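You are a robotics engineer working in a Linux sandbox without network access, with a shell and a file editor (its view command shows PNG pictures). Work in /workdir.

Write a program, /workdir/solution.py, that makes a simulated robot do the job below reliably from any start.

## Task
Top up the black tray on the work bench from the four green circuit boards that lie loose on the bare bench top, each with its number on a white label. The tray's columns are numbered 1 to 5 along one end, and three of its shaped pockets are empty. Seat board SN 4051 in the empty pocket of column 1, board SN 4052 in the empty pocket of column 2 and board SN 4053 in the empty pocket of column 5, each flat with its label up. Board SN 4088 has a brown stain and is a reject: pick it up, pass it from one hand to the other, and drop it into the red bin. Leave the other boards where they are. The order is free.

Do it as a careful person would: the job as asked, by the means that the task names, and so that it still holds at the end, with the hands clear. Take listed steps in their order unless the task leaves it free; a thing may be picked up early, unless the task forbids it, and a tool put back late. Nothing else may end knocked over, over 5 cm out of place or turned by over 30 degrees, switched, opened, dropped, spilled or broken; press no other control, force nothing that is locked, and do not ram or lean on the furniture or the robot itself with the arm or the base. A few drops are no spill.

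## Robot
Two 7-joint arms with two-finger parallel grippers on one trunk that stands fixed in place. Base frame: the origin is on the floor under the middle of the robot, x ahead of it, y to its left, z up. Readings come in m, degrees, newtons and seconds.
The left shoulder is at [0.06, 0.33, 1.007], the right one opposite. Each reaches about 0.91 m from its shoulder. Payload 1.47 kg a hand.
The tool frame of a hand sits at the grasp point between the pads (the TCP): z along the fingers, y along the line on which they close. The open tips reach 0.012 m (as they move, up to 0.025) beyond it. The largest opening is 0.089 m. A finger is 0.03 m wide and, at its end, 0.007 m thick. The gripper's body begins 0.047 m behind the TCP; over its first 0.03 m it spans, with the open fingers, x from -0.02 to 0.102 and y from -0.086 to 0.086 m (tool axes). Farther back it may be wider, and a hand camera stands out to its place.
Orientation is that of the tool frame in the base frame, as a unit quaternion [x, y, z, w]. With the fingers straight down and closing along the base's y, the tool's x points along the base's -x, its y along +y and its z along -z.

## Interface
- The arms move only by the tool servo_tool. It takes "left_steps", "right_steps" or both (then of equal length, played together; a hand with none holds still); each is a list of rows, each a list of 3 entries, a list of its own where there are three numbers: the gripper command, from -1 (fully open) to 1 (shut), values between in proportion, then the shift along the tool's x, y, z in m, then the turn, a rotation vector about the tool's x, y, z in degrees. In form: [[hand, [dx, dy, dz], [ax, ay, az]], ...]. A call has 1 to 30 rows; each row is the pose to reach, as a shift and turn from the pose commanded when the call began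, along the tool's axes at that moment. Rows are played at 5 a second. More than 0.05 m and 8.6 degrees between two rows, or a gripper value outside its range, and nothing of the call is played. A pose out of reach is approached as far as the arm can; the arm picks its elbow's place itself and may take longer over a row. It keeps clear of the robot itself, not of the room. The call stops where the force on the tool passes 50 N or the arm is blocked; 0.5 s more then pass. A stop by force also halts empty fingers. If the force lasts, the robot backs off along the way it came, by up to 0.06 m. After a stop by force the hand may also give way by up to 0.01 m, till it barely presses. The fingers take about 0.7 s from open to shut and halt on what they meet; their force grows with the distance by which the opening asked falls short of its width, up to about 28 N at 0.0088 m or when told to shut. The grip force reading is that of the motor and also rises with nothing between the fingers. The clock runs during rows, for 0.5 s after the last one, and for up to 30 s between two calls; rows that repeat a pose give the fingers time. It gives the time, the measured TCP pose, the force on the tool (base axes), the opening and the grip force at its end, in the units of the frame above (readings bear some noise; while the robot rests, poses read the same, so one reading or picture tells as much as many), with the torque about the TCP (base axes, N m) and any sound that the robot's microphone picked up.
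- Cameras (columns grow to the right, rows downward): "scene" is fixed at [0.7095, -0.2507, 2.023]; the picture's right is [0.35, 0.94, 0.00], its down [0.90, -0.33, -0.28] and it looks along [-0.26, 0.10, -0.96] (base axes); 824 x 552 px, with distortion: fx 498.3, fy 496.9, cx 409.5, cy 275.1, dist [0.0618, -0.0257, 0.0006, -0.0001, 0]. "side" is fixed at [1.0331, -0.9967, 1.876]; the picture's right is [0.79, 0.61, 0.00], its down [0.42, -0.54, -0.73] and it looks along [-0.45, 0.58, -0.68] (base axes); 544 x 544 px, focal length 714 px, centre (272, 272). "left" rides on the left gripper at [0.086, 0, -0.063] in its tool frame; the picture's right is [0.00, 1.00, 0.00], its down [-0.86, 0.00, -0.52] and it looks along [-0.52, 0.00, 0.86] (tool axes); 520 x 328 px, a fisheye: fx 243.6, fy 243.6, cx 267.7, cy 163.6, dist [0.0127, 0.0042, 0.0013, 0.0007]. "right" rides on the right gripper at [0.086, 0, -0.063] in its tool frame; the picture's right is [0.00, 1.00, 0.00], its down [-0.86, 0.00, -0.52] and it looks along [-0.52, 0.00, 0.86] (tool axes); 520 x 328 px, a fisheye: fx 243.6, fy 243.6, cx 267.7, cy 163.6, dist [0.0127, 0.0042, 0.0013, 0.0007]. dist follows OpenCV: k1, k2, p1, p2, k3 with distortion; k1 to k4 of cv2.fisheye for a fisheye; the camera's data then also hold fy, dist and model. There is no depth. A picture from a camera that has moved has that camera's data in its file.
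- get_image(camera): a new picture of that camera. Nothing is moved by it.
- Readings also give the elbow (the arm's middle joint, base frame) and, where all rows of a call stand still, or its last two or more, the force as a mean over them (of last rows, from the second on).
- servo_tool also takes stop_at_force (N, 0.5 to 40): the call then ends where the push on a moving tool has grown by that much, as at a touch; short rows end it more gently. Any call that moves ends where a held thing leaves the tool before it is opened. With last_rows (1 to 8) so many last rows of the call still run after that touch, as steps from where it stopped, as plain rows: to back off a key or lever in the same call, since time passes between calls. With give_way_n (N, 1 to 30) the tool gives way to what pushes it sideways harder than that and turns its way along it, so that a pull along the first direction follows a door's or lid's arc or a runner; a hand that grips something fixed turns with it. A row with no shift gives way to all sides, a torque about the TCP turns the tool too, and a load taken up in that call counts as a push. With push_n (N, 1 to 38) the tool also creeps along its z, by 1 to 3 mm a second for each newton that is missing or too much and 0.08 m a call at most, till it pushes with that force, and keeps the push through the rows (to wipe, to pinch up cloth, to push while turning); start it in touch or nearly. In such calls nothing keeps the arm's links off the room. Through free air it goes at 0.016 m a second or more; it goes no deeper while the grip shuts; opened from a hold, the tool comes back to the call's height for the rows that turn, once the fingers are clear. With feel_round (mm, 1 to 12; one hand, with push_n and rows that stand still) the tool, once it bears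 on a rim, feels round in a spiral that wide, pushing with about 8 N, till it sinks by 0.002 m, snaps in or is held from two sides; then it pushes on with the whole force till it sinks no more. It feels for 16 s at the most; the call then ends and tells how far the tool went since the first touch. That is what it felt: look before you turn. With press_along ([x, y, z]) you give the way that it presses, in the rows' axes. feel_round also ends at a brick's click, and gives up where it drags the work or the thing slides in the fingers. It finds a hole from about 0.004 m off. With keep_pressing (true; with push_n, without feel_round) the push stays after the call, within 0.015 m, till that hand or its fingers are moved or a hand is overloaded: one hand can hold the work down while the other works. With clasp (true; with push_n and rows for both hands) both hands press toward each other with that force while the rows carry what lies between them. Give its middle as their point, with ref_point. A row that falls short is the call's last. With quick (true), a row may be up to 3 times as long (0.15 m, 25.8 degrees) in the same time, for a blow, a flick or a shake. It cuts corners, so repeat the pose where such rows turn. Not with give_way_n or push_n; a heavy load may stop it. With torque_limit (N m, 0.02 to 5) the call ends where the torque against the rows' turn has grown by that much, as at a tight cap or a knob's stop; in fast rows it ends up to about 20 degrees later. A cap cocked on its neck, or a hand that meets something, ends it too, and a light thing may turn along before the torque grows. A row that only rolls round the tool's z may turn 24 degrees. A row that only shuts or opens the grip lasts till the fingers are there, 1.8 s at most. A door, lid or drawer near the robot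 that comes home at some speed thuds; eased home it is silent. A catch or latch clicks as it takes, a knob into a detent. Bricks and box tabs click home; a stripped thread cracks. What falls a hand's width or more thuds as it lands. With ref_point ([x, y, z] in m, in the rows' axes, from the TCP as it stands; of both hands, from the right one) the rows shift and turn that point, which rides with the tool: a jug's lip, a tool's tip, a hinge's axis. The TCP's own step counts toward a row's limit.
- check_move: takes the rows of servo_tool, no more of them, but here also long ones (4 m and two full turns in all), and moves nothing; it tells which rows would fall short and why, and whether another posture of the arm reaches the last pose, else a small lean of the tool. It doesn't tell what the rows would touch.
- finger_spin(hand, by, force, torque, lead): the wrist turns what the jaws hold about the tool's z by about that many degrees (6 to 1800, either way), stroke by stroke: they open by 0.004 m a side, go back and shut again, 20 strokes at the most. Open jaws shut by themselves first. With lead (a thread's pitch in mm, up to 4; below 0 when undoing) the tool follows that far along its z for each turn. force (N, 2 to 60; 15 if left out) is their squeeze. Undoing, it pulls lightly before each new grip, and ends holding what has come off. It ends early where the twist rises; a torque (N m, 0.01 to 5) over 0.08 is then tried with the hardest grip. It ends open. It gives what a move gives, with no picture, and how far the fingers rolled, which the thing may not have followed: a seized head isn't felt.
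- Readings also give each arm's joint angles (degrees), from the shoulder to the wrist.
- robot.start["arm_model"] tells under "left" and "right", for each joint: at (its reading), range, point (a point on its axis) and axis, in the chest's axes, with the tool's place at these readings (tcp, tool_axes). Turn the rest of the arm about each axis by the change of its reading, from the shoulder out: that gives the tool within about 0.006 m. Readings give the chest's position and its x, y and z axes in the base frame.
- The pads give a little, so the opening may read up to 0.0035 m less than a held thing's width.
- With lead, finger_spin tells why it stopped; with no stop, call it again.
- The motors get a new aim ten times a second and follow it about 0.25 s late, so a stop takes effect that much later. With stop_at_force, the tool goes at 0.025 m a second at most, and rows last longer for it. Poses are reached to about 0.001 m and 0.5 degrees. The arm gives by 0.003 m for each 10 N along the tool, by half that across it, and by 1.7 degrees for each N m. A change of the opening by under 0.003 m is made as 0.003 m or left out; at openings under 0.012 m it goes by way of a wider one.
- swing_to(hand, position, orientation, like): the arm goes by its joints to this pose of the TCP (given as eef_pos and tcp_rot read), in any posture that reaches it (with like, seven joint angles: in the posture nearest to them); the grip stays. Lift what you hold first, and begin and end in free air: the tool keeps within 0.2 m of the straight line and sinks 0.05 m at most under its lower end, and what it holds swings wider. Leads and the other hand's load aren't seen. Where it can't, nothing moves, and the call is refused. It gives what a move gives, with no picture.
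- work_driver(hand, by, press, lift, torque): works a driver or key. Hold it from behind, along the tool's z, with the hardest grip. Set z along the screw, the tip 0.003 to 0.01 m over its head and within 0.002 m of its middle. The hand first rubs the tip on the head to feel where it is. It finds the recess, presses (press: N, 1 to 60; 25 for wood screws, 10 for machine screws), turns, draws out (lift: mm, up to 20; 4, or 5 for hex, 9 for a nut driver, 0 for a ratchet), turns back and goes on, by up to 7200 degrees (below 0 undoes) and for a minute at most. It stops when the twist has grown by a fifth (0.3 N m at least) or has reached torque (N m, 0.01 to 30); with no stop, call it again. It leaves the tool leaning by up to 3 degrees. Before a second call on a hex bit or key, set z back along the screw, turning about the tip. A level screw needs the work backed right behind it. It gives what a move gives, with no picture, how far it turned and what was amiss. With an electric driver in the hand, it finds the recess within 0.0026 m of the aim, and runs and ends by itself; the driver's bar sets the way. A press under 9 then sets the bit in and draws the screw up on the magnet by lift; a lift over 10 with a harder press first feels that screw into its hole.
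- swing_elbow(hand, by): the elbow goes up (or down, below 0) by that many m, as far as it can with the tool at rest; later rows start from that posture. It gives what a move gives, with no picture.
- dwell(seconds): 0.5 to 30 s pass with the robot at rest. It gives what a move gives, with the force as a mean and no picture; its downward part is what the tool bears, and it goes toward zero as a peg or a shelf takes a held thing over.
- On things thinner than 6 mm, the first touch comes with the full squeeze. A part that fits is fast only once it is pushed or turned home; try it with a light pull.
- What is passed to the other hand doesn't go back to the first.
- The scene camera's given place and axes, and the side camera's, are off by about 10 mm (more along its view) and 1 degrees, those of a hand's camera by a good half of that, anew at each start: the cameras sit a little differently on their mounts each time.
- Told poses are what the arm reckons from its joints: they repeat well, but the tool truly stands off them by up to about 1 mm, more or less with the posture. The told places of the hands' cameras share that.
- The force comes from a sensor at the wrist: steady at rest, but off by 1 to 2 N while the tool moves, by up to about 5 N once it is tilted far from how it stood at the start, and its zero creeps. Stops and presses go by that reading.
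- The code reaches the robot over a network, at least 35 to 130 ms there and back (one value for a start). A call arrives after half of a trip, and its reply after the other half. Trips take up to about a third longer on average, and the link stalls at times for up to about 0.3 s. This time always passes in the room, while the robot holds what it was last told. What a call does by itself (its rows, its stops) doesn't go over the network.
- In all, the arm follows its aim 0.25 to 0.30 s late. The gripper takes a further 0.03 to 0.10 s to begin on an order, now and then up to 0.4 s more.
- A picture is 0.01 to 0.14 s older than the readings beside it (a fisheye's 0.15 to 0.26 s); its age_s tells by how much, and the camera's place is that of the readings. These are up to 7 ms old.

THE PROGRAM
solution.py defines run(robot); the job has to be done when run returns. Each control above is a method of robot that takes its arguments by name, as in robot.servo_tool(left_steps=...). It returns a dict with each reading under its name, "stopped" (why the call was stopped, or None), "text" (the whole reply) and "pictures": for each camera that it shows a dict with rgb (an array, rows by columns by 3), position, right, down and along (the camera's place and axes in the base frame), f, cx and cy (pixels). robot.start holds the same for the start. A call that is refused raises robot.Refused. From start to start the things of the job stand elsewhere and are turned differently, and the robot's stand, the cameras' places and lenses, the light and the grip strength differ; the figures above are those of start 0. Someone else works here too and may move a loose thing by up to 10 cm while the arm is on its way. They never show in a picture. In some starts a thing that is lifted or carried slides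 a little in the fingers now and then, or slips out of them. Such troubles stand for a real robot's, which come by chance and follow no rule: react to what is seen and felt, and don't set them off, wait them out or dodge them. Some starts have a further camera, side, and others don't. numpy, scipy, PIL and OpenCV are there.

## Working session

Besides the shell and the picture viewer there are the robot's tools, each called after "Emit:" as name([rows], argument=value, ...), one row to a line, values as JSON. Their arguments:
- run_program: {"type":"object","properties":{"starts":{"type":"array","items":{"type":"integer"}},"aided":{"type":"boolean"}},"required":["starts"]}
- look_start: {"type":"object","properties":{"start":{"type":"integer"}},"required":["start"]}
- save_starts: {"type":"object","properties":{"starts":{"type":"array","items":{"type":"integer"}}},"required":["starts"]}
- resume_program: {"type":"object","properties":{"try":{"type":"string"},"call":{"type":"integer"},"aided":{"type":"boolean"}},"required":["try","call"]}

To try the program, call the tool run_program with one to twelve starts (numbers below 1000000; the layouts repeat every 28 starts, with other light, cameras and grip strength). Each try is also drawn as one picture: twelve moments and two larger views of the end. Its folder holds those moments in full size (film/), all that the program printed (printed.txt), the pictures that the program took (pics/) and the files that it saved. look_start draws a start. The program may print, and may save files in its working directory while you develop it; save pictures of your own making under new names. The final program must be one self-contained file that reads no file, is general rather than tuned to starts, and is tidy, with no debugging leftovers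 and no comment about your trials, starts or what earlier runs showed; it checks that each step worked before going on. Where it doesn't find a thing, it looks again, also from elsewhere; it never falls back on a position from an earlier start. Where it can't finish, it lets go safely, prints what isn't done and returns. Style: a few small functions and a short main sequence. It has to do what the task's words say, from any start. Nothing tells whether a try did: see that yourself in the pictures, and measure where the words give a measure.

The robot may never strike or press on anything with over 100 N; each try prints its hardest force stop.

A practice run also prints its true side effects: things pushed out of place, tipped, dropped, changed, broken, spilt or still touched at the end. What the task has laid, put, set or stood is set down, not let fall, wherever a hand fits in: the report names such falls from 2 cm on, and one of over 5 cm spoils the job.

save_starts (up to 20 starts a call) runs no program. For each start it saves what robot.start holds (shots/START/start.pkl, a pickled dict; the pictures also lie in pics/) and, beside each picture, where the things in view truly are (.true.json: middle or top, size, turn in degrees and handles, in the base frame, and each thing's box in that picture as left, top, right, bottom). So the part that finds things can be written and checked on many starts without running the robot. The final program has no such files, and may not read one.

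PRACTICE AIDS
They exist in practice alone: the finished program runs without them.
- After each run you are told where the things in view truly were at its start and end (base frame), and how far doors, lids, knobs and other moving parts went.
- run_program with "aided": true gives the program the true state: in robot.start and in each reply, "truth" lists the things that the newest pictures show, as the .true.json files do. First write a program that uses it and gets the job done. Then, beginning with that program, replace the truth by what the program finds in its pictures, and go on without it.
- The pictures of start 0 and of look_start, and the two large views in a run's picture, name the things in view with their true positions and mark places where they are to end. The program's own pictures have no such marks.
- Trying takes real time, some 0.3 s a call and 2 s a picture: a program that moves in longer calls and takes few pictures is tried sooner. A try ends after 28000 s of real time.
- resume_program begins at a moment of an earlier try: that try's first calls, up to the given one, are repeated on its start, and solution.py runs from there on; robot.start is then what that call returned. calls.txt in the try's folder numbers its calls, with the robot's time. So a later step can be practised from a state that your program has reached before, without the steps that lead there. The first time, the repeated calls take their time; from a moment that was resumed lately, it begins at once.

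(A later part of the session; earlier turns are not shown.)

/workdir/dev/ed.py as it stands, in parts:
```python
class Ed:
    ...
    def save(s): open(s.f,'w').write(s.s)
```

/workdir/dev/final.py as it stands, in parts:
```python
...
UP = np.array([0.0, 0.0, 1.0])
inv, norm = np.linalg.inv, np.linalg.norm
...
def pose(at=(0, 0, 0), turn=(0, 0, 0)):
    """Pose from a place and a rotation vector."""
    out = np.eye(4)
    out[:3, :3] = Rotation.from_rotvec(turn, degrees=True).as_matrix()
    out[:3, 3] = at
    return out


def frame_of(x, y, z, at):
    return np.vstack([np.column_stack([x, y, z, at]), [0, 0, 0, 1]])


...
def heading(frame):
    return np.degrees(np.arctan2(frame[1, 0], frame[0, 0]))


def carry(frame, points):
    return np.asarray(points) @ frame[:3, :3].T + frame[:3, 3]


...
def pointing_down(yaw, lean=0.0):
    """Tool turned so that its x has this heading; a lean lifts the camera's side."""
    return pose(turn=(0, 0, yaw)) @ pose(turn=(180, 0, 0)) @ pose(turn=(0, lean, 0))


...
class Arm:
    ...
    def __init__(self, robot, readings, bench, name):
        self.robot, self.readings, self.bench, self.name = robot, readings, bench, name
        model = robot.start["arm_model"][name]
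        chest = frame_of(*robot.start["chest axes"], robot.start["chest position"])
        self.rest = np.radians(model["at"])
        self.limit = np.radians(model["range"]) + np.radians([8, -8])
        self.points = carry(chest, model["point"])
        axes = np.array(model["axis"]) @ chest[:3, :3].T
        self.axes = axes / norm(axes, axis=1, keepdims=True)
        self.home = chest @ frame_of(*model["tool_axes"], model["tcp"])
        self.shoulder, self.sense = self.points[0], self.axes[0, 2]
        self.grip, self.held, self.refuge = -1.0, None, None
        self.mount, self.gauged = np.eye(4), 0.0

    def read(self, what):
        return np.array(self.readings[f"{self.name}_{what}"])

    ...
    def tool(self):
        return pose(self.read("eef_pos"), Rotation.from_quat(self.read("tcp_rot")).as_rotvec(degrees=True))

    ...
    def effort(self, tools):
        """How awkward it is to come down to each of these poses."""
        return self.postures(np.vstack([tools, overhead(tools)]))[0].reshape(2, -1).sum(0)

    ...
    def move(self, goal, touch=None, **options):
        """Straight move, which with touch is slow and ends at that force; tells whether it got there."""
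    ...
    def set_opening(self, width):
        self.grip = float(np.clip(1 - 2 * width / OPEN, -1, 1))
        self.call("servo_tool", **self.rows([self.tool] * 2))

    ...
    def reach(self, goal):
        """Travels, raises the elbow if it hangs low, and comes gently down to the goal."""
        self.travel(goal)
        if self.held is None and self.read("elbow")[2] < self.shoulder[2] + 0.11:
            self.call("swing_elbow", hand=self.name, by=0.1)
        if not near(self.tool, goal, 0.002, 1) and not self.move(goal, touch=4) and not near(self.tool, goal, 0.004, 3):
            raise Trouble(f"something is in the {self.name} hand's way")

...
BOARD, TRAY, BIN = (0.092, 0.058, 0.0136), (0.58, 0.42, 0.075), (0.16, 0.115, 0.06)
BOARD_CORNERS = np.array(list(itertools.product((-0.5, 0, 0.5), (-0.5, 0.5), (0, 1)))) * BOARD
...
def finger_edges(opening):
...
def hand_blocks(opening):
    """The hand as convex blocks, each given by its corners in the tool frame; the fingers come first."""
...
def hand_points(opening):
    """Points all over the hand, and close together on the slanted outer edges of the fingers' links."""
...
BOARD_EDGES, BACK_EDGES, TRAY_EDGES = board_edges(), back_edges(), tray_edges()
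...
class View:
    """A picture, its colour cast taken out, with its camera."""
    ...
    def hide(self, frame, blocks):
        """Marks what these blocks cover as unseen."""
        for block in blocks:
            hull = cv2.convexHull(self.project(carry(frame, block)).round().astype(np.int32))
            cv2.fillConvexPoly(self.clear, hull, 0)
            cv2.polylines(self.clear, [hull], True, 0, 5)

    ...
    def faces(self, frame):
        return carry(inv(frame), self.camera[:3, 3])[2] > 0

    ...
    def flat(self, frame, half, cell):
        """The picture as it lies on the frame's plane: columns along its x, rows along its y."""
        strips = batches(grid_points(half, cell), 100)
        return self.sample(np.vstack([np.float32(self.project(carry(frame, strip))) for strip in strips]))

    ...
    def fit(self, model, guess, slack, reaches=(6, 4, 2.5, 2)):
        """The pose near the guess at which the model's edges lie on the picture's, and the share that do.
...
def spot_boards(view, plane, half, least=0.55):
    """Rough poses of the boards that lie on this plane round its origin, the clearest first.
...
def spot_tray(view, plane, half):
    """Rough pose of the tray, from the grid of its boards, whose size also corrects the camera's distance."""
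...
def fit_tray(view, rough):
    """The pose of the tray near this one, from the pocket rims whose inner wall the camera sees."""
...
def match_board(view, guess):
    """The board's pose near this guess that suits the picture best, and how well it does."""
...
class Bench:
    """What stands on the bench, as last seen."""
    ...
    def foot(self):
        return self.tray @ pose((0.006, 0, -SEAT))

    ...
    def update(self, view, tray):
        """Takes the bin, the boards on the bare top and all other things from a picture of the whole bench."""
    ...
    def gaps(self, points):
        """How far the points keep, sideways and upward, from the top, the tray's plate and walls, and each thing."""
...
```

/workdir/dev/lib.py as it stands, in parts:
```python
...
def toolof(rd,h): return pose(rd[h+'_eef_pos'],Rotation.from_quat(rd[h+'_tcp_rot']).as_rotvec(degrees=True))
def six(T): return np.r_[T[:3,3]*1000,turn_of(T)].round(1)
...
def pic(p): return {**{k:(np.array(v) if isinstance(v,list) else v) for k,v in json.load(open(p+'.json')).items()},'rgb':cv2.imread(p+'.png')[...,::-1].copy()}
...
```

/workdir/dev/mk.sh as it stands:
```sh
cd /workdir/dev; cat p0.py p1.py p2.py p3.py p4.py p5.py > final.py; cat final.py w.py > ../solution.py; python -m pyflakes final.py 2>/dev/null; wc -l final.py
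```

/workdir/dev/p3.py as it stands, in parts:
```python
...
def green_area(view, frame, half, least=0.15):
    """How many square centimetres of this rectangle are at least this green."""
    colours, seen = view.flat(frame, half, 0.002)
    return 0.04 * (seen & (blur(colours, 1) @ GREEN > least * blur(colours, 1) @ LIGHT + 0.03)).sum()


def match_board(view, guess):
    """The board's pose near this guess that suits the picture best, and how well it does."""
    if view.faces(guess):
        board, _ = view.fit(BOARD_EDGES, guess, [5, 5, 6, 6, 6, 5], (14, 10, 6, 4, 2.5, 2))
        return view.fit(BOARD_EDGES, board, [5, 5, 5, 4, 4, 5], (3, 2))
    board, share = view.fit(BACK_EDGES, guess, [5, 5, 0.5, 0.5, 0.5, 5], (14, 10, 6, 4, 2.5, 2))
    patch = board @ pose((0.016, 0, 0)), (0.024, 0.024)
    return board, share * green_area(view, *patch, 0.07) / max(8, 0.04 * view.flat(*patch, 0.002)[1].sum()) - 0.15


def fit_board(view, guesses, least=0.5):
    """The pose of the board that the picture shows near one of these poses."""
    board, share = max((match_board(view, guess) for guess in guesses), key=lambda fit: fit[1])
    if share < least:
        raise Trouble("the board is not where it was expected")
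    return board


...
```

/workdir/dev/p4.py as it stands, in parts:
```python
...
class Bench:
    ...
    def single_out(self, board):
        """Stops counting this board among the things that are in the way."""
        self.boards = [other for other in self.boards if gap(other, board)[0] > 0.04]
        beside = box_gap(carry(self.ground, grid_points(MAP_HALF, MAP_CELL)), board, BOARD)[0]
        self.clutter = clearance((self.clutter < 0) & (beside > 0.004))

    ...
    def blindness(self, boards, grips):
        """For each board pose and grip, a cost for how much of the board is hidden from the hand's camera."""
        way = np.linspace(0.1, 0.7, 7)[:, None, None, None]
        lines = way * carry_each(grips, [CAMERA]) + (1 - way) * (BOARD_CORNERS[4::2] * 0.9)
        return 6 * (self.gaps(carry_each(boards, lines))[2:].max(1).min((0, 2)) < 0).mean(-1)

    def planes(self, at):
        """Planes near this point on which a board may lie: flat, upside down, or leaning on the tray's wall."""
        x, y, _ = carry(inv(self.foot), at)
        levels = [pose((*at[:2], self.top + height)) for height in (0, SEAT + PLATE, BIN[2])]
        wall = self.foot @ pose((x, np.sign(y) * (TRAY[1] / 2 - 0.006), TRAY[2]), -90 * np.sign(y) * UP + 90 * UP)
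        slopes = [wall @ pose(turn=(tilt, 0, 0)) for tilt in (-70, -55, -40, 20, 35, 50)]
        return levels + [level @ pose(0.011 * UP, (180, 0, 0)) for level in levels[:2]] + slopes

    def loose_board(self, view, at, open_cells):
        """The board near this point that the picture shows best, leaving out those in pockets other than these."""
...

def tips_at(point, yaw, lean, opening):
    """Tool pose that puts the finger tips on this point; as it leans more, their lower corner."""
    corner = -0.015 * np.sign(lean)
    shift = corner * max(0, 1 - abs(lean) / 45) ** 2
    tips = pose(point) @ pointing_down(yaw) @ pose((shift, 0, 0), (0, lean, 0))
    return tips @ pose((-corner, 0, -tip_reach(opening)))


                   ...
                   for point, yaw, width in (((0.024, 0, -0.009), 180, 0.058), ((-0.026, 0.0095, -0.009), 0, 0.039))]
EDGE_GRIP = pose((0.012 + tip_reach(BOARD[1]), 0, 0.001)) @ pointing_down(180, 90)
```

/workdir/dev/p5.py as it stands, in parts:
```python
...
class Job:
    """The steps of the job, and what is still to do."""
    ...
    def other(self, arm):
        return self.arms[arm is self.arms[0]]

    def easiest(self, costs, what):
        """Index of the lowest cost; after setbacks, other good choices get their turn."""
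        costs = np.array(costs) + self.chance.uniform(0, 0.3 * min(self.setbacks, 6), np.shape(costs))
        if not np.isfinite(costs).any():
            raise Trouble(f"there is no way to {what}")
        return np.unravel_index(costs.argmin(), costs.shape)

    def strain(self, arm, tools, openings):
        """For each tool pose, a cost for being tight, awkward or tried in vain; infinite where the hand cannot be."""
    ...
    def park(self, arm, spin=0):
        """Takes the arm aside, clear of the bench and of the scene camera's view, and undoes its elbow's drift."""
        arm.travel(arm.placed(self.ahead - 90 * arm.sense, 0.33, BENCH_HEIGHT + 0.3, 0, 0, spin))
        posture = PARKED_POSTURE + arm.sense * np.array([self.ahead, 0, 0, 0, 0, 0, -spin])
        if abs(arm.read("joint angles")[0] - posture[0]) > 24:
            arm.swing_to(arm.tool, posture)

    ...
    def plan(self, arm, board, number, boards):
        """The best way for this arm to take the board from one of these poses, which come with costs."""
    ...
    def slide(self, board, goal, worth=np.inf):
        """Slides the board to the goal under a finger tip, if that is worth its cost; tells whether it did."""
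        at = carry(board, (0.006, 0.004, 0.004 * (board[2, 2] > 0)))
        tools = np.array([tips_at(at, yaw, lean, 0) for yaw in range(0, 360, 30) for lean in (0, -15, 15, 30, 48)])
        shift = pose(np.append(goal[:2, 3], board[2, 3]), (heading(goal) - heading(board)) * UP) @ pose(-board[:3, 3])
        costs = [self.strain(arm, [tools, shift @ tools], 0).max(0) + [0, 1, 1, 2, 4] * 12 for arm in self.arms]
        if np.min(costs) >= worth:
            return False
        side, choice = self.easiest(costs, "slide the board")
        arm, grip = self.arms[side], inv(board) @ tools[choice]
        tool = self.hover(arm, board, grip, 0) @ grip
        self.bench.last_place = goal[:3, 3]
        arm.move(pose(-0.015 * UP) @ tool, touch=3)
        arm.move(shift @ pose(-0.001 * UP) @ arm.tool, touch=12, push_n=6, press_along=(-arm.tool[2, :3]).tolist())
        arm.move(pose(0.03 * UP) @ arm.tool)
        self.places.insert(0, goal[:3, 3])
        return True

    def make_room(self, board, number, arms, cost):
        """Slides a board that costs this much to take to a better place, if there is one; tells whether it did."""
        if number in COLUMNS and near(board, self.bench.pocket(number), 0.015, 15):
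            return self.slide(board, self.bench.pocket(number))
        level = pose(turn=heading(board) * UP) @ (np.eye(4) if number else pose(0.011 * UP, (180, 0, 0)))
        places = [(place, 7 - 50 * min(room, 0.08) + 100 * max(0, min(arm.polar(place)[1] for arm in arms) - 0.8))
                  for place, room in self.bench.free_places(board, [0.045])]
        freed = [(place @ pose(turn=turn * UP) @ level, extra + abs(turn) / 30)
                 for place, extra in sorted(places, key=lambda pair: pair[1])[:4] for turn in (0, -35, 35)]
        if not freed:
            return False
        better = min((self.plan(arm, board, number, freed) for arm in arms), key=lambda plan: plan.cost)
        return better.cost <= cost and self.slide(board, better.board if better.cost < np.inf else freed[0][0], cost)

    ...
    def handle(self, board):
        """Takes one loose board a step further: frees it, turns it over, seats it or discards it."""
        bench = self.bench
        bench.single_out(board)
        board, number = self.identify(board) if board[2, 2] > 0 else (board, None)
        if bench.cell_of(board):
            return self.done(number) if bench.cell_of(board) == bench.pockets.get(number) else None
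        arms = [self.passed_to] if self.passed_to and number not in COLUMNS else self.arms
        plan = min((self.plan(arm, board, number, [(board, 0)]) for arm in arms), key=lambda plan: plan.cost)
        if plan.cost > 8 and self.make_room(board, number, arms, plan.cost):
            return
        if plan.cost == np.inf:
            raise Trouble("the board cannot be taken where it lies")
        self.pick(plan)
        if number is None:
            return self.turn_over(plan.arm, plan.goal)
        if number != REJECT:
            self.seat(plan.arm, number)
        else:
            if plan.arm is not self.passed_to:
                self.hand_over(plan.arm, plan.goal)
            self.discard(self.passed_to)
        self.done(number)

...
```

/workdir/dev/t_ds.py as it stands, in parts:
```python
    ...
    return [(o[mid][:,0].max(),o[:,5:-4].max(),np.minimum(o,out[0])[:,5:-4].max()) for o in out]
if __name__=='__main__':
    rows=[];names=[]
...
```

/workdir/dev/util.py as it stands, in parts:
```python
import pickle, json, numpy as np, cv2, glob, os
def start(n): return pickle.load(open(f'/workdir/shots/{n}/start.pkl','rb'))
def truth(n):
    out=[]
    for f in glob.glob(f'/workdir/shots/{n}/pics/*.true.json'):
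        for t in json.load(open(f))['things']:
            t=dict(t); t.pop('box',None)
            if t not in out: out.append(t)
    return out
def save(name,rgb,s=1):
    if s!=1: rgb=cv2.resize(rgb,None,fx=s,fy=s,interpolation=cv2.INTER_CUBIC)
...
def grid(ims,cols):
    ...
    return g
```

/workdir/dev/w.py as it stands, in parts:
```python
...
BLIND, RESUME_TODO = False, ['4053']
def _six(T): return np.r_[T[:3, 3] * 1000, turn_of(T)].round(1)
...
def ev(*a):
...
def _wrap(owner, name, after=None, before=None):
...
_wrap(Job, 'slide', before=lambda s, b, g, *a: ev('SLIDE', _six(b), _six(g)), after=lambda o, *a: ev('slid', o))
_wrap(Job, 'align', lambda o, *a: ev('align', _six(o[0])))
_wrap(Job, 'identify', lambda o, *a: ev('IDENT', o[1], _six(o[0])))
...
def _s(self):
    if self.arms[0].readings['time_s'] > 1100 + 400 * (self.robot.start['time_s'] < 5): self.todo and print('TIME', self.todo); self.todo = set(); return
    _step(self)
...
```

```bash
cd /workdir/dev
cat > t_393.py <<'E'
from lib import *
R='/workdir/runs/036_start393/pics/'
P=np.array([.781,-.273,.905])
fs=sorted(glob.glob(R+'*_right.png')); out=[]
for f in fs:
    p=pic(f[:-4]); d=P-p['position']; a=np.degrees(np.arccos(d@p['along']/norm(d)))
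    if a<35 and norm(d)<.3: out.append(f[len(R):-4]); 
if __name__=='__main__':
  print(out)
  ims=[]
  for n in out[:6]:
    p=pic(R+n); im=p['rgb'].copy(); cv2.putText(im,n,(5,20),0,.6,(255,255,0),2); ims.append(im); print(n,p['position'])
  save('g',grid(ims,3))
E
python t_393.py; grep get_image ../runs/036_start393/calls.txt | head -24 | awk '{printf "%s:%s ", $1,$2}'; ls ../runs/036_start393/pics | grep png | head -28 | tr '\n' ' '
```

```text
['152_right', '440_right', '454_right', '496_right', '569_right', '586_right', '628_right', '641_right', '693_right', '706_right', '751_right']
152_right [ 0.7609 -0.24    1.1015]
440_right [ 0.6978 -0.3596  1.1101]
454_right [ 0.7499 -0.1547  1.1136]
496_right [ 0.6972 -0.3613  1.1087]
569_right [ 0.7488 -0.3683  1.1143]
586_right [ 0.7497 -0.1553  1.1145]
5:11.1 10:22.1 11:22.4 16:31.8 25:48.7 30:58.5 36:73.6 44:89.3 49:99.6 55:112.7 59:117.9 67:132.1 69:134.6 80:153.5 88:168.8 93:179.6 99:190.4 103:195.6 112:208.4 119:221.8 123:231.3 130:246.4 135:257.6 141:272.4 000_left.png 000_right.png 000_scene.png 000_side.png 007_left.png 014_right.png 015_scene.png 021_right.png 033_left.png 039_left.png 048_left.png 058_left.png 065_left.png 073_left.png 078_left.png 088_left.png 090_left.png 103_left.png 113_right.png 119_right.png 126_right.png 130_right.png 140_scene.png 148_right.png 152_right.png 160_left.png 166_left.png 173_left.png 
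```

View /workdir/dev/v/g.png

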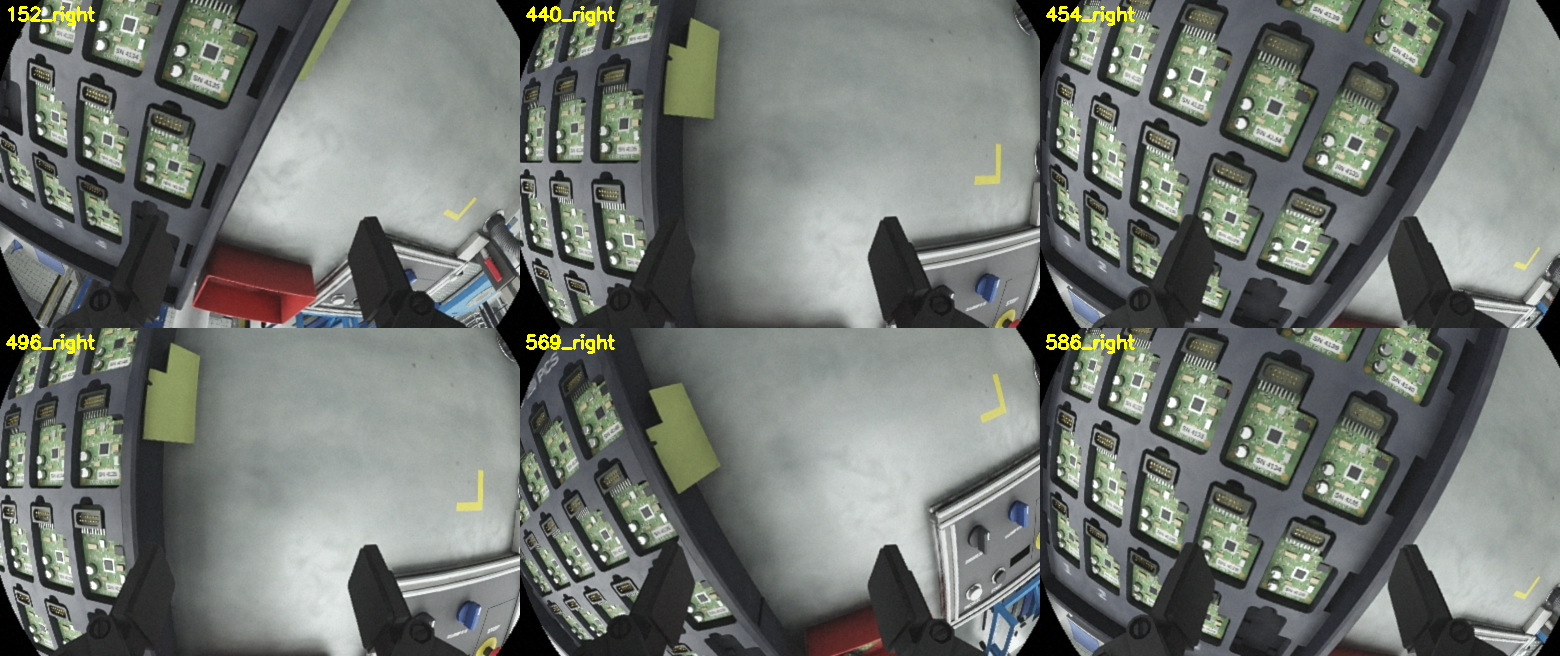

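```bash
cd /workdir/dev && cp p?.py final.py old9/ && cat > t_393b.py <<'E'
from lib import *
import lib
R='/workdir/runs/036_start393/pics/'
def cam(p): return frame_of(*(p[k] for k in ("right","down","along","position")))
s=start(0); TOLD=inv(toolof(s,'right'))@cam(s['pictures']['right'])
def gauge(n):
    p=pic(R+n); v=View(p); tool=v.camera@inv(TOLD)
    f,share=v.fit(finger_edges(.0888),tool,[6,6,6,.3,.3,.6],(20,12,6,3,2))
    return inv(v.camera)@tool@inv(f)@v.camera,share
M,sh=max((gauge(n) for n in ('014_right','021_right','148_right')),key=lambda x:x[1])
def view(n):
    v=View(pic(R+n)); tool=v.camera@inv(TOLD); v.camera=v.camera@M; v.hide(tool,hand_blocks(.0888)[:4]); return v
b=Bench(); sv=View(pic(R+'140_scene')); rough=spot_tray(sv,pose((.55,0,.911)),(.6,.95))
tray=fit_tray(view('148_right'),rough); sv.camera=tray@inv(rough)@sv.camera; b.update(sv,tray); b.pockets={'4051':(1,1),'4052':(1,2),'4053':(0,5)}
AT={n:np.r_[(lambda c:c[:3,3]+.2*(c[:3,2]-.23*c[:3,1]))(view(n).camera)[:2],b.top+.03] for n in ('152_right','440_right','496_right','569_right','628_right','693_right','751_right')}
def rel(B):
    L=inv(b.foot)@B; return (L[:3,3]*1000).round(), 'normal',(-L[:3,2]).round(2),'x',L[:3,0].round(2)
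if __name__=='__main__':
  print('tray',six(tray),'true',carry(inv(b.foot),(.781,-.273,.905)),[six(x)[:2] for x in b.boards])
  for n,at in AT.items():
    v=view(n); print(n,carry(inv(b.foot),at).round(3)); x,y,_=carry(inv(b.foot),at)
    for h,tilt in ((.045,-55),(.03,-35),(.065,-55),(.075,-70)):
        pl=b.foot@pose((x,np.sign(y)*TRAY[1]/2,h),-90*np.sign(y)*UP+90*UP)@pose(turn=(180+tilt,0,0))
        if v.faces(pl): continue
        for g in spot_boards(v,pl,(.14,.14),.5):
            f,s_=v.fit(BACK_EDGES,g,[5,5,6,6,6,5],(14,10,6,4,2.5,2)); f,s_=v.fit(BACK_EDGES,f,[5,5,5,4,4,5],(3,2))
            if s_>.55: print('   ',h,tilt,*rel(f),round(s_,2),round(match_board(v,f)[1],2))
E
python t_393b.py
```

```text
tray [ 688.1  -60.   913.6    0.3    0.6 -179.9] true [-0.0986  0.2131  0.0235] [array([612.6, 356.9]), array([402.3, 584.6])]
152_right [-0.022  0.21   0.031]
    0.045 -55 [-75. 159. 114.] normal [-0.13  0.93  0.33] x [-0.31 -0.36  0.88] 0.75 0.36
    0.045 -55 [-101.  231.    8.] normal [0.08 0.91 0.4 ] x [-1.    0.07  0.04] 0.85 0.49
440_right [-0.059  0.305  0.032]
    0.045 -55 [-100.  220.   31.] normal [-0.03  0.87  0.49] x [ 1.    0.05 -0.03] 0.92 0.77
    0.03 -35 [-100.  220.   30.] normal [-0.02  0.87  0.5 ] x [ 1.    0.05 -0.03] 0.92 0.77
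    0.065 -55 [-99. 221.  33.] normal [-0.05  0.88  0.48] x [ 1.    0.06 -0.01] 0.98 0.83
    0.075 -70 [-99. 221.  32.] normal [-0.04  0.88  0.48] x [ 1.    0.06 -0.02] 0.95 0.79
496_right [-0.056  0.305  0.032]
    0.045 -55 [-100.  221.   31.] normal [-0.04  0.87  0.49] x [ 1.    0.05 -0.02] 0.92 0.77
    0.03 -35 [-100.  220.   30.] normal [-0.03  0.87  0.49] x [ 1.    0.05 -0.03] 0.92 0.77
    0.065 -55 [-99. 222.  33.] normal [-0.05  0.88  0.48] x [ 1.    0.06 -0.01] 0.96 0.8
    0.075 -70 [-99. 221.  32.] normal [-0.05  0.88  0.48] x [ 1.    0.06 -0.01] 0.94 0.79
569_right [-0.055  0.307  0.032]
    0.045 -55 [-100.  221.   30.] normal [-0.02  0.87  0.5 ] x [ 1.    0.05 -0.03] 0.94 0.79
    0.03 -35 [-100.  221.   29.] normal [-0.02  0.87  0.5 ] x [ 1.    0.05 -0.04] 0.94 0.79
    0.065 -55 [-101.  221.   30.] normal [-0.03  0.87  0.5 ] x [ 1.    0.05 -0.03] 0.93 0.79
    0.075 -70 [-101.  221.   30.] normal [-0.03  0.87  0.5 ] x [ 1.    0.05 -0.03] 0.93 0.79
628_right [-0.057  0.306  0.032]
    0.045 -55 [-99. 221.  32.] normal [-0.03  0.87  0.49] x [ 1.    0.05 -0.03] 0.92 0.78
    0.03 -35 [-100.  220.   30.] normal [-0.02  0.87  0.5 ] x [ 1.    0.04 -0.03] 0.92 0.77
    0.065 -55 [-97. 222.  35.] normal [-0.05  0.88  0.47] x [ 1.    0.06 -0.02] 0.96 0.81
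    0.075 -70 [-97. 222.  34.] normal [-0.04  0.88  0.47] x [ 1.    0.06 -0.02] 0.96 0.81
693_right [-0.059  0.304  0.032]
    0.045 -55 [-99. 221.  31.] normal [-0.03  0.87  0.49] x [ 1.    0.05 -0.03] 0.9 0.75
    0.03 -35 [-100.  220.   30.] normal [-0.02  0.87  0.49] x [ 1.    0.05 -0.03] 0.9 0.75
    0.065 -55 [-98. 222.  34.] normal [-0.04  0.88  0.47] x [ 1.    0.06 -0.02] 0.92 0.78
    0.075 -70 [-98. 221.  32.] normal [-0.03  0.88  0.48] x [ 1.    0.05 -0.03] 0.92 0.78
751_right [-0.054  0.305  0.032]
    0.045 -55 [-100.  221.   30.] normal [-0.02  0.87  0.5 ] x [ 1.    0.05 -0.03] 0.93 0.77
    0.03 -35 [-100.  221.   30.] normal [-0.02  0.86  0.5 ] x [ 1.    0.04 -0.04] 0.93 0.77
    0.065 -55 [-101.  221.   31.] normal [-0.03  0.87  0.5 ] x [ 1.    0.05 -0.02] 0.93 0.78
    0.075 -70 [-101.  221.   31.] normal [-0.03  0.87  0.5 ] x [ 1.    0.05 -0.02] 0.93 0.78
```

```bash
cd /workdir/dev
python - <<'E'
def rep(f,old,new):
    s=open(f).read(); assert s.count(old)==1,(f,old,s.count(old)); open(f,'w').write(s.replace(old,new))
rep('p3.py','''    board, share = view.fit(BACK_EDGES, guess, [5, 5, 0.5, 0.5, 0.5, 5], (14, 10, 6, 4, 2.5, 2))
''','''    give = 0.5 if guess[2, 2] < -0.98 else 6
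    board, share = view.fit(BACK_EDGES, guess, [5, 5, give, give, give, 5], (14, 10, 6, 4, 2.5, 2))
''')
rep('p4.py','''may lie: flat, upside down, or leaning on the tray's wall."""''','''may lie, either side up: flat, or leaning on the tray's wall."""''')
rep('p4.py','''        return levels + [level @ pose(0.011 * UP, (180, 0, 0)) for level in levels[:2]] + slopes
''','''        return levels + slopes + [plane @ pose(0.011 * UP, (180, 0, 0)) for plane in levels[:2] + slopes[::2]]
''')
rep('p5.py','''    def make_room(self, board, number, arms, cost):
''','''    def topple(self, board):
        """Pushes a steeply leaning board along its support by the lower corner, so that it slides flat."""
        outward = heading(np.sign(board[2, 2]) * board[:, 2:])
        foot = pose((*board[:2, 3], carry(board, BOARD_CORNERS[::2])[:, 2].min() + 0.005), outward * UP)
        strokes = [[tips_at(carry(foot, (x, way * y, 0)), yaw, lean, 0)
                    for x, y in ((0.014, -0.072), (0.03, 0.015), (0.03, 0.1))]
                   for way in (-1, 1) for yaw in range(0, 360, 30) for lean in (0, 15)]
        side, choice = self.easiest([self.strain(arm, strokes, 0).max(1) for arm in self.arms], "lay the board flat")
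        arm, (start, end, _) = self.arms[side], strokes[choice]
        self.tried_poses.append(start)
        self.park(self.other(arm))
        arm.set_opening(0)
        arm.reach(start)
        arm.move(end, touch=5)
        arm.move(pose(0.05 * UP) @ arm.tool)
        self.places.insert(0, end[:3, 3])

    def make_room(self, board, number, arms, cost):
''')
rep('p5.py','''        if plan.cost > 8 and self.make_room''','''        if plan.cost == np.inf and abs(board[2, 2]) < 0.75:
            return self.topple(board)
        if plan.cost > 8 and self.make_room''')
E
cat > t_393c.py <<'E'
from t_393b import *
import time
for n,at in AT.items():
    t=time.process_time(); B=b.loose_board(view(n),at,[(0,5)]); print(n,None if B is None else rel(B),round(time.process_time()-t,1))
class Rb: start=s
j=Job(Rb()); j.bench=b
for a in j.arms: a.bench=b
B=b.loose_board(view('440_right'),AT['440_right'],[(0,5)]); b.single_out(B)
print([j.plan(a,B,None,[(B,0)]).cost for a in j.arms])
e=j.easiest
def ee(c,w): print(np.round(np.reshape(c,(2,2,-1)).min(2),1)); return e(c,w)
j.easiest=ee; j.park=lambda a:None
for a in j.arms: a.set_opening=lambda w:None; a.reach=lambda g:print('reach',six(g),carry(inv(b.foot),g[:3,3])); a.move=lambda g,**k:print('move',six(g))
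j.topple(B)
E
python t_393c.py; cd .. && sh dev/mk.sh; grep -n get_image runs/036_start393/calls.txt | sed -n 52,66p | awk '{printf "%s %s; ", $1,$2}'; ls runs/036_start393/pics | grep png | sed -n 56,70p | tr '\n' ' '
```

```text
152_right None 3.1
440_right (array([-98., 222.,  36.]), 'normal', array([-0.07,  0.89,  0.46]), 'x', array([1.  , 0.07, 0.  ])) 2.5
496_right (array([-98., 223.,  35.]), 'normal', array([-0.07,  0.88,  0.46]), 'x', array([1.  , 0.07, 0.  ])) 2.4
569_right (array([-101.,  222.,   33.]), 'normal', array([-0.06,  0.88,  0.48]), 'x', array([1.  , 0.07, 0.  ])) 3.6
628_right (array([-95., 223.,  37.]), 'normal', array([-0.06,  0.89,  0.46]), 'x', array([ 1.  ,  0.07, -0.01])) 3.2
693_right (array([-95., 224.,  37.]), 'normal', array([-0.06,  0.89,  0.45]), 'x', array([ 1.  ,  0.07, -0.01])) 3.0
751_right (array([-100.,  222.,   33.]), 'normal', array([-0.06,  0.87,  0.48]), 'x', array([1.  , 0.06, 0.  ])) 3.6
[inf, inf]
[[inf inf]
 [inf inf]]
1299 final.py
323:323 622.5; 327:327 629.4; 335:335 643.9; 345:345 665.0; 351:351 676.0; 355:355 681.0; 358:358 685.4; 370:370 704.0; 373:373 708.4; 376:376 713.6; 384:384 729.1; 391:391 744.2; 397:397 757.0; 404:404 769.6; 407:407 774.4; 369_right.png 373_right.png 382_left.png 392_right.png 398_right.png 403_right.png 406_right.png 418_right.png 421_right.png 424_right.png 433_left.png 440_right.png 447_left.png 454_right.png 457_right.png Traceback (most recent call last):
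  File "/workdir/dev/t_393c.py", line 14, in <module>
    j.topple(B)
    ~~~~~~~~^^^
  File "<string>", line 207, in topple
  File "/workdir/dev/t_393c.py", line 11, in ee
    def ee(c,w): print(np.round(np.reshape(c,(2,2,-1)).min(2),1)); return e(c,w)
                                                                          ~^^^^^
  File "<string>", line 32, in easiest
lib.Trouble: there is no way to lay the board flat
```

```bash
cd /workdir/dev && python - <<'E'
def rep(f,old,new):
    s=open(f).read(); assert s.count(old)==1,(f,old,s.count(old)); open(f,'w').write(s.replace(old,new))
s=open('p3.py').read(); a=s.index('def match_board'); z=s.index('def fit_board')
s=s[:a]+'''def match_board(view, guess):
    """The board's pose near this guess that suits the picture best, and how well it does."""
    model = BOARD_EDGES if view.faces(guess) else BACK_EDGES
    give = 0.1 if guess[2, 2] < -0.98 else 1
    board, _ = view.fit(model, guess, [5, 5, 6 * give, 6 * give, 6 * give, 5], (14, 10, 6, 4, 2.5, 2))
    board, share = view.fit(model, board, [5, 5, 5 * give, 4 * give, 4 * give, 5], (3, 2))
    if view.faces(guess):
        return board, share
    patch = board @ pose((0.016, 0, 0)), (0.024, 0.024)
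    return board, share * green_area(view, *patch, 0.07) / max(8, 0.04 * view.flat(*patch, 0.002)[1].sum()) - 0.15


'''+s[z:]
open('p3.py','w').write(s)
E
cat > t_393d.py <<'E'
from t_393b import *
B=b.loose_board(view('440_right'),AT['440_right'],[(0,5)]); b.single_out(B); print(rel(B))
class Rb: start=s
j=Job(Rb()); j.bench=b
outward = heading(np.sign(B[2, 2]) * B[:, 2:])
foot = pose((*B[:2, 3], carry(B, BOARD_CORNERS[::2])[:, 2].min() + 0.005), outward * UP); print(six(foot))
for yaw in (270,90,240,180):
  for lean in (0,15,30):
    for x,y in ((.014,-.072),(.014,.072),(.03,.015)):
        t=tips_at(carry(foot,(x,y,0)),yaw,lean,0); g=b.gaps(carry(t,hand_points(0))[None]).max(1).min(-1)[:5,0]
        print(yaw,lean,x,y,(g*1000).round(),j.arms[1].effort(t[None]).round(1),end=' | ')
    print()
E
python t_393d.py
```

```text
(array([-99., 222.,  33.]), 'normal', array([-0.05,  0.88,  0.47]), 'x', array([ 1.  ,  0.06, -0.01]))
[ 781.3 -281.4  893.7    0.     0.   -86.6]
270 0 0.014 -0.072 [ 11.  14.   9.  98. 154.] [0.2] | 270 0 0.014 0.072 [ 11.   5.   5. 228. 298.] [inf] | 270 0 0.03 0.015 [ 11.  24.  18. 168. 242.] [inf] | 
270 15 0.014 -0.072 [ 11.  11.   4. 110. 154.] [0.7] | 270 15 0.014 0.072 [ 11.   6.  -0. 231. 298.] [inf] | 270 15 0.03 0.015 [ 11.  21.   8. 171. 242.] [inf] | 
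270 30 0.014 -0.072 [ 11.   6.  -4. 132. 154.] [1.2] | 270 30 0.014 0.072 [ 11.   3.  -6. 244. 298.] [inf] | 270 30 0.03 0.015 [ 11.  14.  -3. 187. 242.] [inf] | 
90 0 0.014 -0.072 [ 11.  14.   9. 135. 154.] [0.2] | 90 0 0.014 0.072 [ 11.   5.   5. 229. 298.] [inf] | 90 0 0.03 0.015 [ 11.  24.  18. 172. 242.] [inf] | 
90 15 0.014 -0.072 [ 11.   6.   6.  99. 154.] [0.3] | 90 15 0.014 0.072 [ 11.  -2.  -2. 200. 298.] [inf] | 90 15 0.03 0.015 [ 11.  17.  17. 140. 243.] [inf] | 
90 30 0.014 -0.072 [ 11.   5.   5.  67. 155.] [0.4] | 90 30 0.014 0.072 [ 11.  -4.  -4. 190. 298.] [inf] | 90 30 0.03 0.015 [ 11.  15.  15. 130. 243.] [inf] | 
240 0 0.014 -0.072 [ 11.   9.  -2.  88. 139.] [0.2] | 240 0 0.014 0.072 [ 11.   1.  -6. 193. 281.] [inf] | 240 0 0.03 0.015 [ 11.  16.   3. 137. 226.] [inf] | 
240 15 0.014 -0.072 [ 11.   8.  -6. 105. 147.] [inf] | 240 15 0.014 0.072 [ 11.   1.  -6. 209. 290.] [inf] | 240 15 0.03 0.015 [ 11.  15.  -1. 153. 235.] [inf] | 
240 30 0.014 -0.072 [ 11.   3.  -6. 132. 160.] [inf] | 240 30 0.014 0.072 [ 11.  -0.  -6. 237. 303.] [inf] | 240 30 0.03 0.015 [ 11.  10.  -6. 180. 248.] [inf] | 
180 0 0.014 -0.072 [ 11.  12.  -5. 131. 100.] [7.1] | 180 0 0.014 0.072 [ 11.   8.  -5. 206. 244.] [inf] | 180 0 0.03 0.015 [ 11.  16.  -1. 157. 188.] [inf] | 
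180 15 0.014 -0.072 [ 11.  11.  -5. 148. 117.] [inf] | 180 15 0.014 0.072 [ 11.   7.  -5. 218. 261.] [inf] | 180 15 0.03 0.015 [ 11.  15.  -3. 169. 206.] [inf] | 
180 30 0.014 -0.072 [ 11.   9.  -6. 153. 145.] [inf] | 180 30 0.014 0.072 [ 11.   6.  -5. 236. 289.] [inf] | 180 30 0.03 0.015 [ 11.  12.  -5. 183. 233.] [inf] | 
```

```bash
cd /workdir/dev && python - <<'E'
def rep(f,old,new):
    s=open(f).read(); assert s.count(old)==1,(f,old,s.count(old)); open(f,'w').write(s.replace(old,new))
rep('p5.py','''        strokes = [[tips_at(carry(foot, (x, way * y, 0)), yaw, lean, 0)
                    for x, y in ((0.014, -0.072), (0.03, 0.015), (0.03, 0.1))]
                   for way in (-1, 1) for yaw in range(0, 360, 30) for lean in (0, 15)]
''','''        strokes = [[foot @ pose(at, (roll, 0, 0)) @ tips_at((0, 0, 0), yaw, 0, 0)
                    for at in ((0.018, 0.068 * end, 0), (0.035, 0, 0))]
                   for end in (-1, 1) for yaw in (0, 180) for roll in range(-40, 41, 10)]
''')
rep('p5.py','''arm, (start, end, _) = self.arms[side], strokes[choice]''','''arm, (start, goal) = self.arms[side], strokes[choice]''')
rep('p5.py','''        arm.move(end, touch=5)
        arm.move(pose(0.05 * UP) @ arm.tool)
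        self.places.insert(0, end[:3, 3])''','''        arm.move(goal, touch=5)
        arm.move(pose(0.05 * UP) @ arm.tool)
        self.places.insert(0, carry(foot, (0.03, 0, 0)))''')
rep('p5.py',"[:, 2].min() + 0.005), outward","[:, 2].min() + 0.003), outward")
rep('w.py',"_wrap(Job, 'align'","_wrap(Job, 'topple', before=lambda s, b: ev('TOPPLE', _six(b)))\n_wrap(Job, 'align'")
E
python t_393c.py | cut -c1-150; cd .. && sh dev/mk.sh; sed -n 296,312p runs/036_start393/calls.txt | tr '\n' ';'; ls runs/036_start393/pics | grep png | sed -n 48,56p | tr '\n' ' '
```

```text
152_right None 3.1
440_right (array([-99., 222.,  33.]), 'normal', array([-0.05,  0.88,  0.47]), 'x', array([ 1.  ,  0.06, -0.01])) 2.5
496_right (array([-99., 222.,  33.]), 'normal', array([-0.06,  0.88,  0.47]), 'x', array([ 1.  ,  0.07, -0.01])) 2.4
569_right (array([-101.,  221.,   31.]), 'normal', array([-0.04,  0.87,  0.49]), 'x', array([ 1.  ,  0.06, -0.01])) 2.7
628_right (array([-97., 223.,  35.]), 'normal', array([-0.05,  0.88,  0.47]), 'x', array([ 1.  ,  0.06, -0.01])) 2.3
693_right (array([-97., 222.,  35.]), 'normal', array([-0.05,  0.88,  0.47]), 'x', array([ 1.  ,  0.06, -0.02])) 2.5
751_right (array([-101.,  222.,   31.]), 'normal', array([-0.04,  0.87,  0.49]), 'x', array([ 1.  ,  0.06, -0.01])) 2.7
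[inf, inf]
[[inf inf]
 [0.1 0.2]]
reach [ 706.2 -303.9  914.5 -119.6  112.7  -19.9] [-0.0238  0.2439  0.0335]
move [ 775.1 -316.9  914.5 -119.6  112.7  -19.9]
move [ 349.5 -177.1 1207.1    0.2  180.     0. ]
1300 final.py
296 576.4 s servo_tool;297 577.7 s servo_tool;298 578.9 s servo_tool;299 579.1 s check_move;300 584.0 s servo_tool;301 584.1 s check_move;302 588.8 s servo_tool;303 588.9 s get_image;304 589.2 s check_move;305 593.1 s servo_tool;306 593.2 s get_image;307 593.5 s check_move;308 597.4 s servo_tool;309 599.9 s servo_tool;310 601.2 s servo_tool;311 602.5 s servo_tool;312 602.6 s check_move;315_left.png 319_left.png 325_left.png 330_left.png 338_left.png 349_right.png 352_right.png 362_scene.png 369_right.png 
```

```bash
cd /workdir && sed -i "s/> 1100 + 400 \* (self.robot.start\['time_s'\] < 5)/> 1500/" dev/w.py && sh dev/mk.sh && sed -n 372,377p runs/036_start393/calls.txt | tr '\n' ';'
```

```text
1300 final.py
372 708.2 s servo_tool;373 708.4 s get_image;374 710.0 s check_move;375 713.5 s servo_tool;376 713.6 s get_image;377 715.4 s check_move;
```

Emit:
resume_program(try="036_start393", call=375)

```text
start 393: the program ran to its end; ended at 1507 s after 389 calls; force stops 0; side effects: cart board c3 tipped; picture: runs/037_start393/film.png
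truly, at the start (base frame, m): circuit board middle [0.404, 0.585, 0.887], turned -14.0 degrees; rework bin middle [0.443, -0.363, 0.91], turned 91.0 degrees; circuit board middle [0.585, 0.224, 0.887], turned -157.0 degrees; station tray pocket B1 top [0.631, 0.087, 0.911], turned -90.0 degrees; circuit board middle [0.615, 0.356, 0.887], turned -34.0 degrees; station tray pocket B2 top [0.631, 0.013, 0.911], turned -90.0 degrees; circuit board middle [0.74, -0.466, 0.887], turned -95.0 degrees; station tray pocket A5 top [0.519, -0.207, 0.911], turned -90.0 degrees; circuit board middle [0.519, -0.133, 0.918], turned -90.0 degrees; circuit board middle [0.519, 0.087, 0.918], turned -90.0 degrees; circuit board middle [0.519, -0.06, 0.918], turned -91.0 degrees; circuit board middle [0.519, 0.014, 0.918], turned -91.0 degrees; circuit board middle [0.631, -0.133, 0.918], turned -90.0 degrees; circuit board middle [0.631, -0.207, 0.918], turned -89.0 degrees; circuit board middle [0.631, -0.061, 0.918], turned -90.0 degrees; tester power switch middle [0.697, 0.26, 0.966], turned to 0.0 degrees (shut 0.0, open 90.0)
truly, at the end (base frame, m): circuit board middle [0.438, -0.352, 0.891], turned 26.0 degrees; rework bin middle [0.443, -0.363, 0.91], turned 91.0 degrees; circuit board middle [0.631, 0.087, 0.918], turned -90.0 degrees; station tray pocket B1 top [0.631, 0.087, 0.911], turned -90.0 degrees; circuit board middle [0.631, 0.013, 0.918], turned -89.0 degrees; station tray pocket B2 top [0.631, 0.013, 0.911], turned -90.0 degrees; circuit board middle [0.776, -0.296, 0.885], turned 92.0 degrees; station tray pocket A5 top [0.519, -0.207, 0.911], turned -90.0 degrees
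truly, parts that move: tester power switch turns from 0 (shut) to 90 (open) degrees: 0 at the start, 0 to 0 on the way, 0 at the end; green start button slides from 0 (shut) to 4 (open) mm: -0 at the start, -0 to -0 on the way, -0 at the end; white near button slides from 0 (shut) to 4 (open) mm: -0 at the start, -0 to -0 on the way, -0 at the end; black far button slides from 0 (shut) to 4 (open) mm: -0 at the start, -0 to -0 on the way, -0 at the end; drive switch turns from 0 (shut) to 90 (open) degrees: 0 at the start, 0 to 0 on the way, 0 at the end; clamp switch turns from 0 (shut) to 90 (open) degrees: 0 at the start, 0 to 0 on the way, 0 at the end; red stop button slides from 0 (shut) to 7 (open) mm: 0 at the start, 0 to 0 on the way, 0 at the end; red air valve turns from 0 (shut) to 90 (open) degrees: 0 at the start, 0 to 0 on the way, 0 at the end
Setback: something is in the right hand's way
Setback: the board cannot be taken where it lies
Setback: the board cannot be taken where it lies
Setback: the board cannot be taken where it lies
Setback: the board cannot be taken where it lies
Setback: the board cannot be taken where it lies
Setback: the board cannot be taken where it lies
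Setback: the board cannot be taken where it lies
Setback: the board cannot be taken where it lies
Setback: the board cannot be taken where it lies
Setback: the board cannot be taken where it lies
Setback: the board cannot be taken where it lies
Setback: the board cannot be taken where it lies
Setback: the board cannot be taken where it lies
Setback: the board cannot be taken where it lies
Setback: the board cannot be taken where it lies
TIME {'4053'}
```

```bash
cd /workdir && grep -v ' look \|posture' runs/037_start393/events.txt | cut -c1-190 | head -40
```

```text
 730.9 survey tray [687.4 -60.2 912.8  -0.2  -0.7 179.7] bin [ 441.4 -354.2  881.8    0.     0.    88. ] boards [[436, -346, -66]]
 738.4 loose [ 437. -347.  912.] [ 438.4 -351.9  886.     1.5   -2.5  -63.7]
 753.9 loose [568.  40. 912.] None
 770.5 loose [ 567. -160.  912.] None
 786.3 loose [529. 241. 912.] None
 800.7 loose [ 736. -360.  912.] [ 780.6 -280.6  914.4    5.4 -153.3  -92.3]
 800.7 TOPPLE [ 780.6 -280.6  914.4    5.4 -153.3  -92.3]
 804.4 opening right 0.0 [0.1 0.  0.5]
 831.3 loose [ 782. -311.  912.] [ 782.  -280.2  910.9    4.4 -152.7  -94.5]
 831.3 TOPPLE [ 782.  -280.2  910.9    4.4 -152.7  -94.5]
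 835.7 opening right 0.0 [-0.1  0.2  0.4]
 863.1 loose [ 783. -310.  912.] [ 781.6 -280.2  910.5    4.6 -152.9  -94.2]
 863.1 TOPPLE [ 781.6 -280.2  910.5    4.6 -152.9  -94.2]
 866.8 opening right 0.0 [-0.1  0.   0.4]
 878.6 STOP right ['reach', 'topple', 'handle'] stopped in row 10 (right hand): the force on the tool changed by as mu [-0.4  0.   1.1] [ 0.8385 -0.2958  0.9351] []
 878.6 TROUBLE something is in the right hand's way ['reach', 'topple', 'handle', 'step']
 903.8 survey tray [687.7 -60.1 913.   -0.3  -0.7 179.7] bin [ 441.7 -357.1  882.     0.     0.    88. ] boards [[437, -349, -66]]
 910.0 loose [ 437. -350.  912.] [ 438.7 -351.4  886.2    1.1   -0.7  -64. ]
 925.3 loose [568.  41. 912.] None
 943.1 loose [ 567. -159.  912.] None
 960.9 loose [529. 241. 912.] None
 976.0 loose [ 736. -360.  912.] [ 780.8 -280.8  914.9    5.1 -152.9  -92.5]
 976.0 TOPPLE [ 780.8 -280.8  914.9    5.1 -152.9  -92.5]
 980.8 opening right 0.0 [0.5 0.5 0.5]
1007.2 loose [ 782. -311.  912.] [ 728.1 -282.8  907.7   -4.8  161.8   78.3]
1007.2 TOPPLE [ 728.1 -282.8  907.7   -4.8  161.8   78.3]
1011.2 opening right 0.0 [0.3 0.3 0.3]
1038.1 loose [ 729. -313.  912.] [ 776.4 -296.   893.6   -2.8  179.7    0. ]
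1038.1 SLIDE [ 776.4 -296.   893.6   -2.8  179.7    0. ] [ 776.4 -341.   893.    56.8 -170.8   -0. ]
1038.1 slid False
1038.1 TROUBLE the board cannot be taken where it lies ['handle', 'step', 'attempt', '<module>']
1060.0 survey tray [687.3 -59.9 912.8  -0.2  -0.7 179.7] bin [ 444.3 -356.9  881.8    0.     0.    88. ] boards [[436, -349, -66], [809, -321, -96]]
1066.2 loose [ 809. -322.  912.] [ 777.6 -296.   892.9   -2.6  179.8    0.2]
1066.2 SLIDE [ 777.6 -296.   892.9   -2.6  179.8    0.2] [ 745.8 -327.8  892.8   56.6 -170.9   -0. ]
1066.2 slid False
1066.2 TROUBLE the board cannot be taken where it lies ['handle', 'step', 'attempt', '<module>']
1086.1 survey tray [687.3 -60.6 914.   -0.9  -1.  179.6] bin [ 444.3 -354.6  883.     0.     0.    88. ] boards [[436, -346, -66], [808, -322, -96]]
1093.5 loose [ 808. -322.  913.] [ 777.1 -295.8  893.7   -2.4  179.8   -0. ]
1093.5 SLIDE [ 777.1 -295.8  893.7   -2.4  179.8   -0. ] [ 745.2 -327.6  894.    56.4 -170.9   -0. ]
1093.5 slid False
```

```bash
cd /workdir/dev && python - <<'E'
def rep(f,old,new):
    s=open(f).read(); assert s.count(old)==1,(f,old,s.count(old)); open(f,'w').write(s.replace(old,new))
rep('p4.py','def tips_at(point, yaw, lean, opening):','def tips_at(point, yaw, lean, opening, roll=0):')
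rep('p4.py','tips = pose(point) @ pointing_down(yaw) @ pose((shift, 0, 0), (0, lean, 0))','tips = pose(point) @ pointing_down(yaw) @ pose((shift, 0, 0), (roll, lean, 0))')
rep('p5.py','''        strokes = [[foot @ pose(at, (roll, 0, 0)) @ tips_at((0, 0, 0), yaw, 0, 0)
                    for at in ((0.018, 0.068 * end, 0), (0.035, 0, 0))]
''','''        strokes = [[foot @ tips_at(at, yaw, 0, 0, roll) for at in ((0.016, 0.068 * end, 0), (0.02, -0.015 * end, 0))]
''')
rep('p5.py','''        tools = np.array([tips_at(at, yaw, lean, 0) for yaw in range(0, 360, 30) for lean in (0, -15, 15, 30, 48)])
''','''        tools, tilted = map(np.array, zip(*[(tips_at(at, self.ahead + yaw, lean, 0, roll), cost)
                                            for yaw in range(0, 360, 30) for lean, roll, cost in SLIDING_TILTS]))
''')
rep('p5.py','''        costs = [self.strain(arm, [tools, shift @ tools], 0).max(0) + [0, 1, 1, 2, 4] * 12 for arm in self.arms]
''','''        costs = [self.strain(arm, [tools, shift @ tools], 0).max(0) + tilted for arm in self.arms]
''')
rep('p5.py','''        side, choice = self.easiest(costs, "slide the board")
''','''        side, choice = self.easiest(costs + self.bench.blindness([board], inv(board) @ tools), "slide the board")
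''')
rep('p4.py','''@ pointing_down(180, 90)
''','''@ pointing_down(180, 90)

# Ways to put the shut fingers on a board: lean, roll and a cost.
SLIDING_TILTS = [(0, 0, 0), (-15, 0, 1), (15, 0, 1), (30, 0, 2), (48, 0, 4), (0, -25, 3), (0, 25, 3)]
''')
E
cat > t_393e.py <<'E'
from t_393b import *
class Rb: start=s
j=Job(Rb()); j.bench=b
for a in j.arms: a.bench=b
B=pose((.7764,-.296,.8936),(-2.8,179.7,0)); b.single_out(B)
def hover(arm,board,grip,o): print('hover',arm.name,six(board@grip),(board@grip)[:3,0].round(2),(board@grip)[:3,2].round(2)); raise SystemExit
j.hover=hover; sl=j.slide
def slide(bd,g,w): print('to',six(g),[j.plan(a,g,None,[(g,0)]).cost for a in j.arms]); return sl(bd,g,w)
j.slide=slide
j.handle(B)
E
python t_393e.py; cd .. && sh dev/mk.sh
```

```text
to [ 776.4 -341.   893.6   56.8 -170.8   -0. ] [inf, np.float64(2.4685904304951722)]
hover right [ 761.4 -297.3  915.6 -136.3   78.7  -17.5] [ 0.5  -0.87 -0.  ] [ 0.37  0.21 -0.91]
1303 final.py
```

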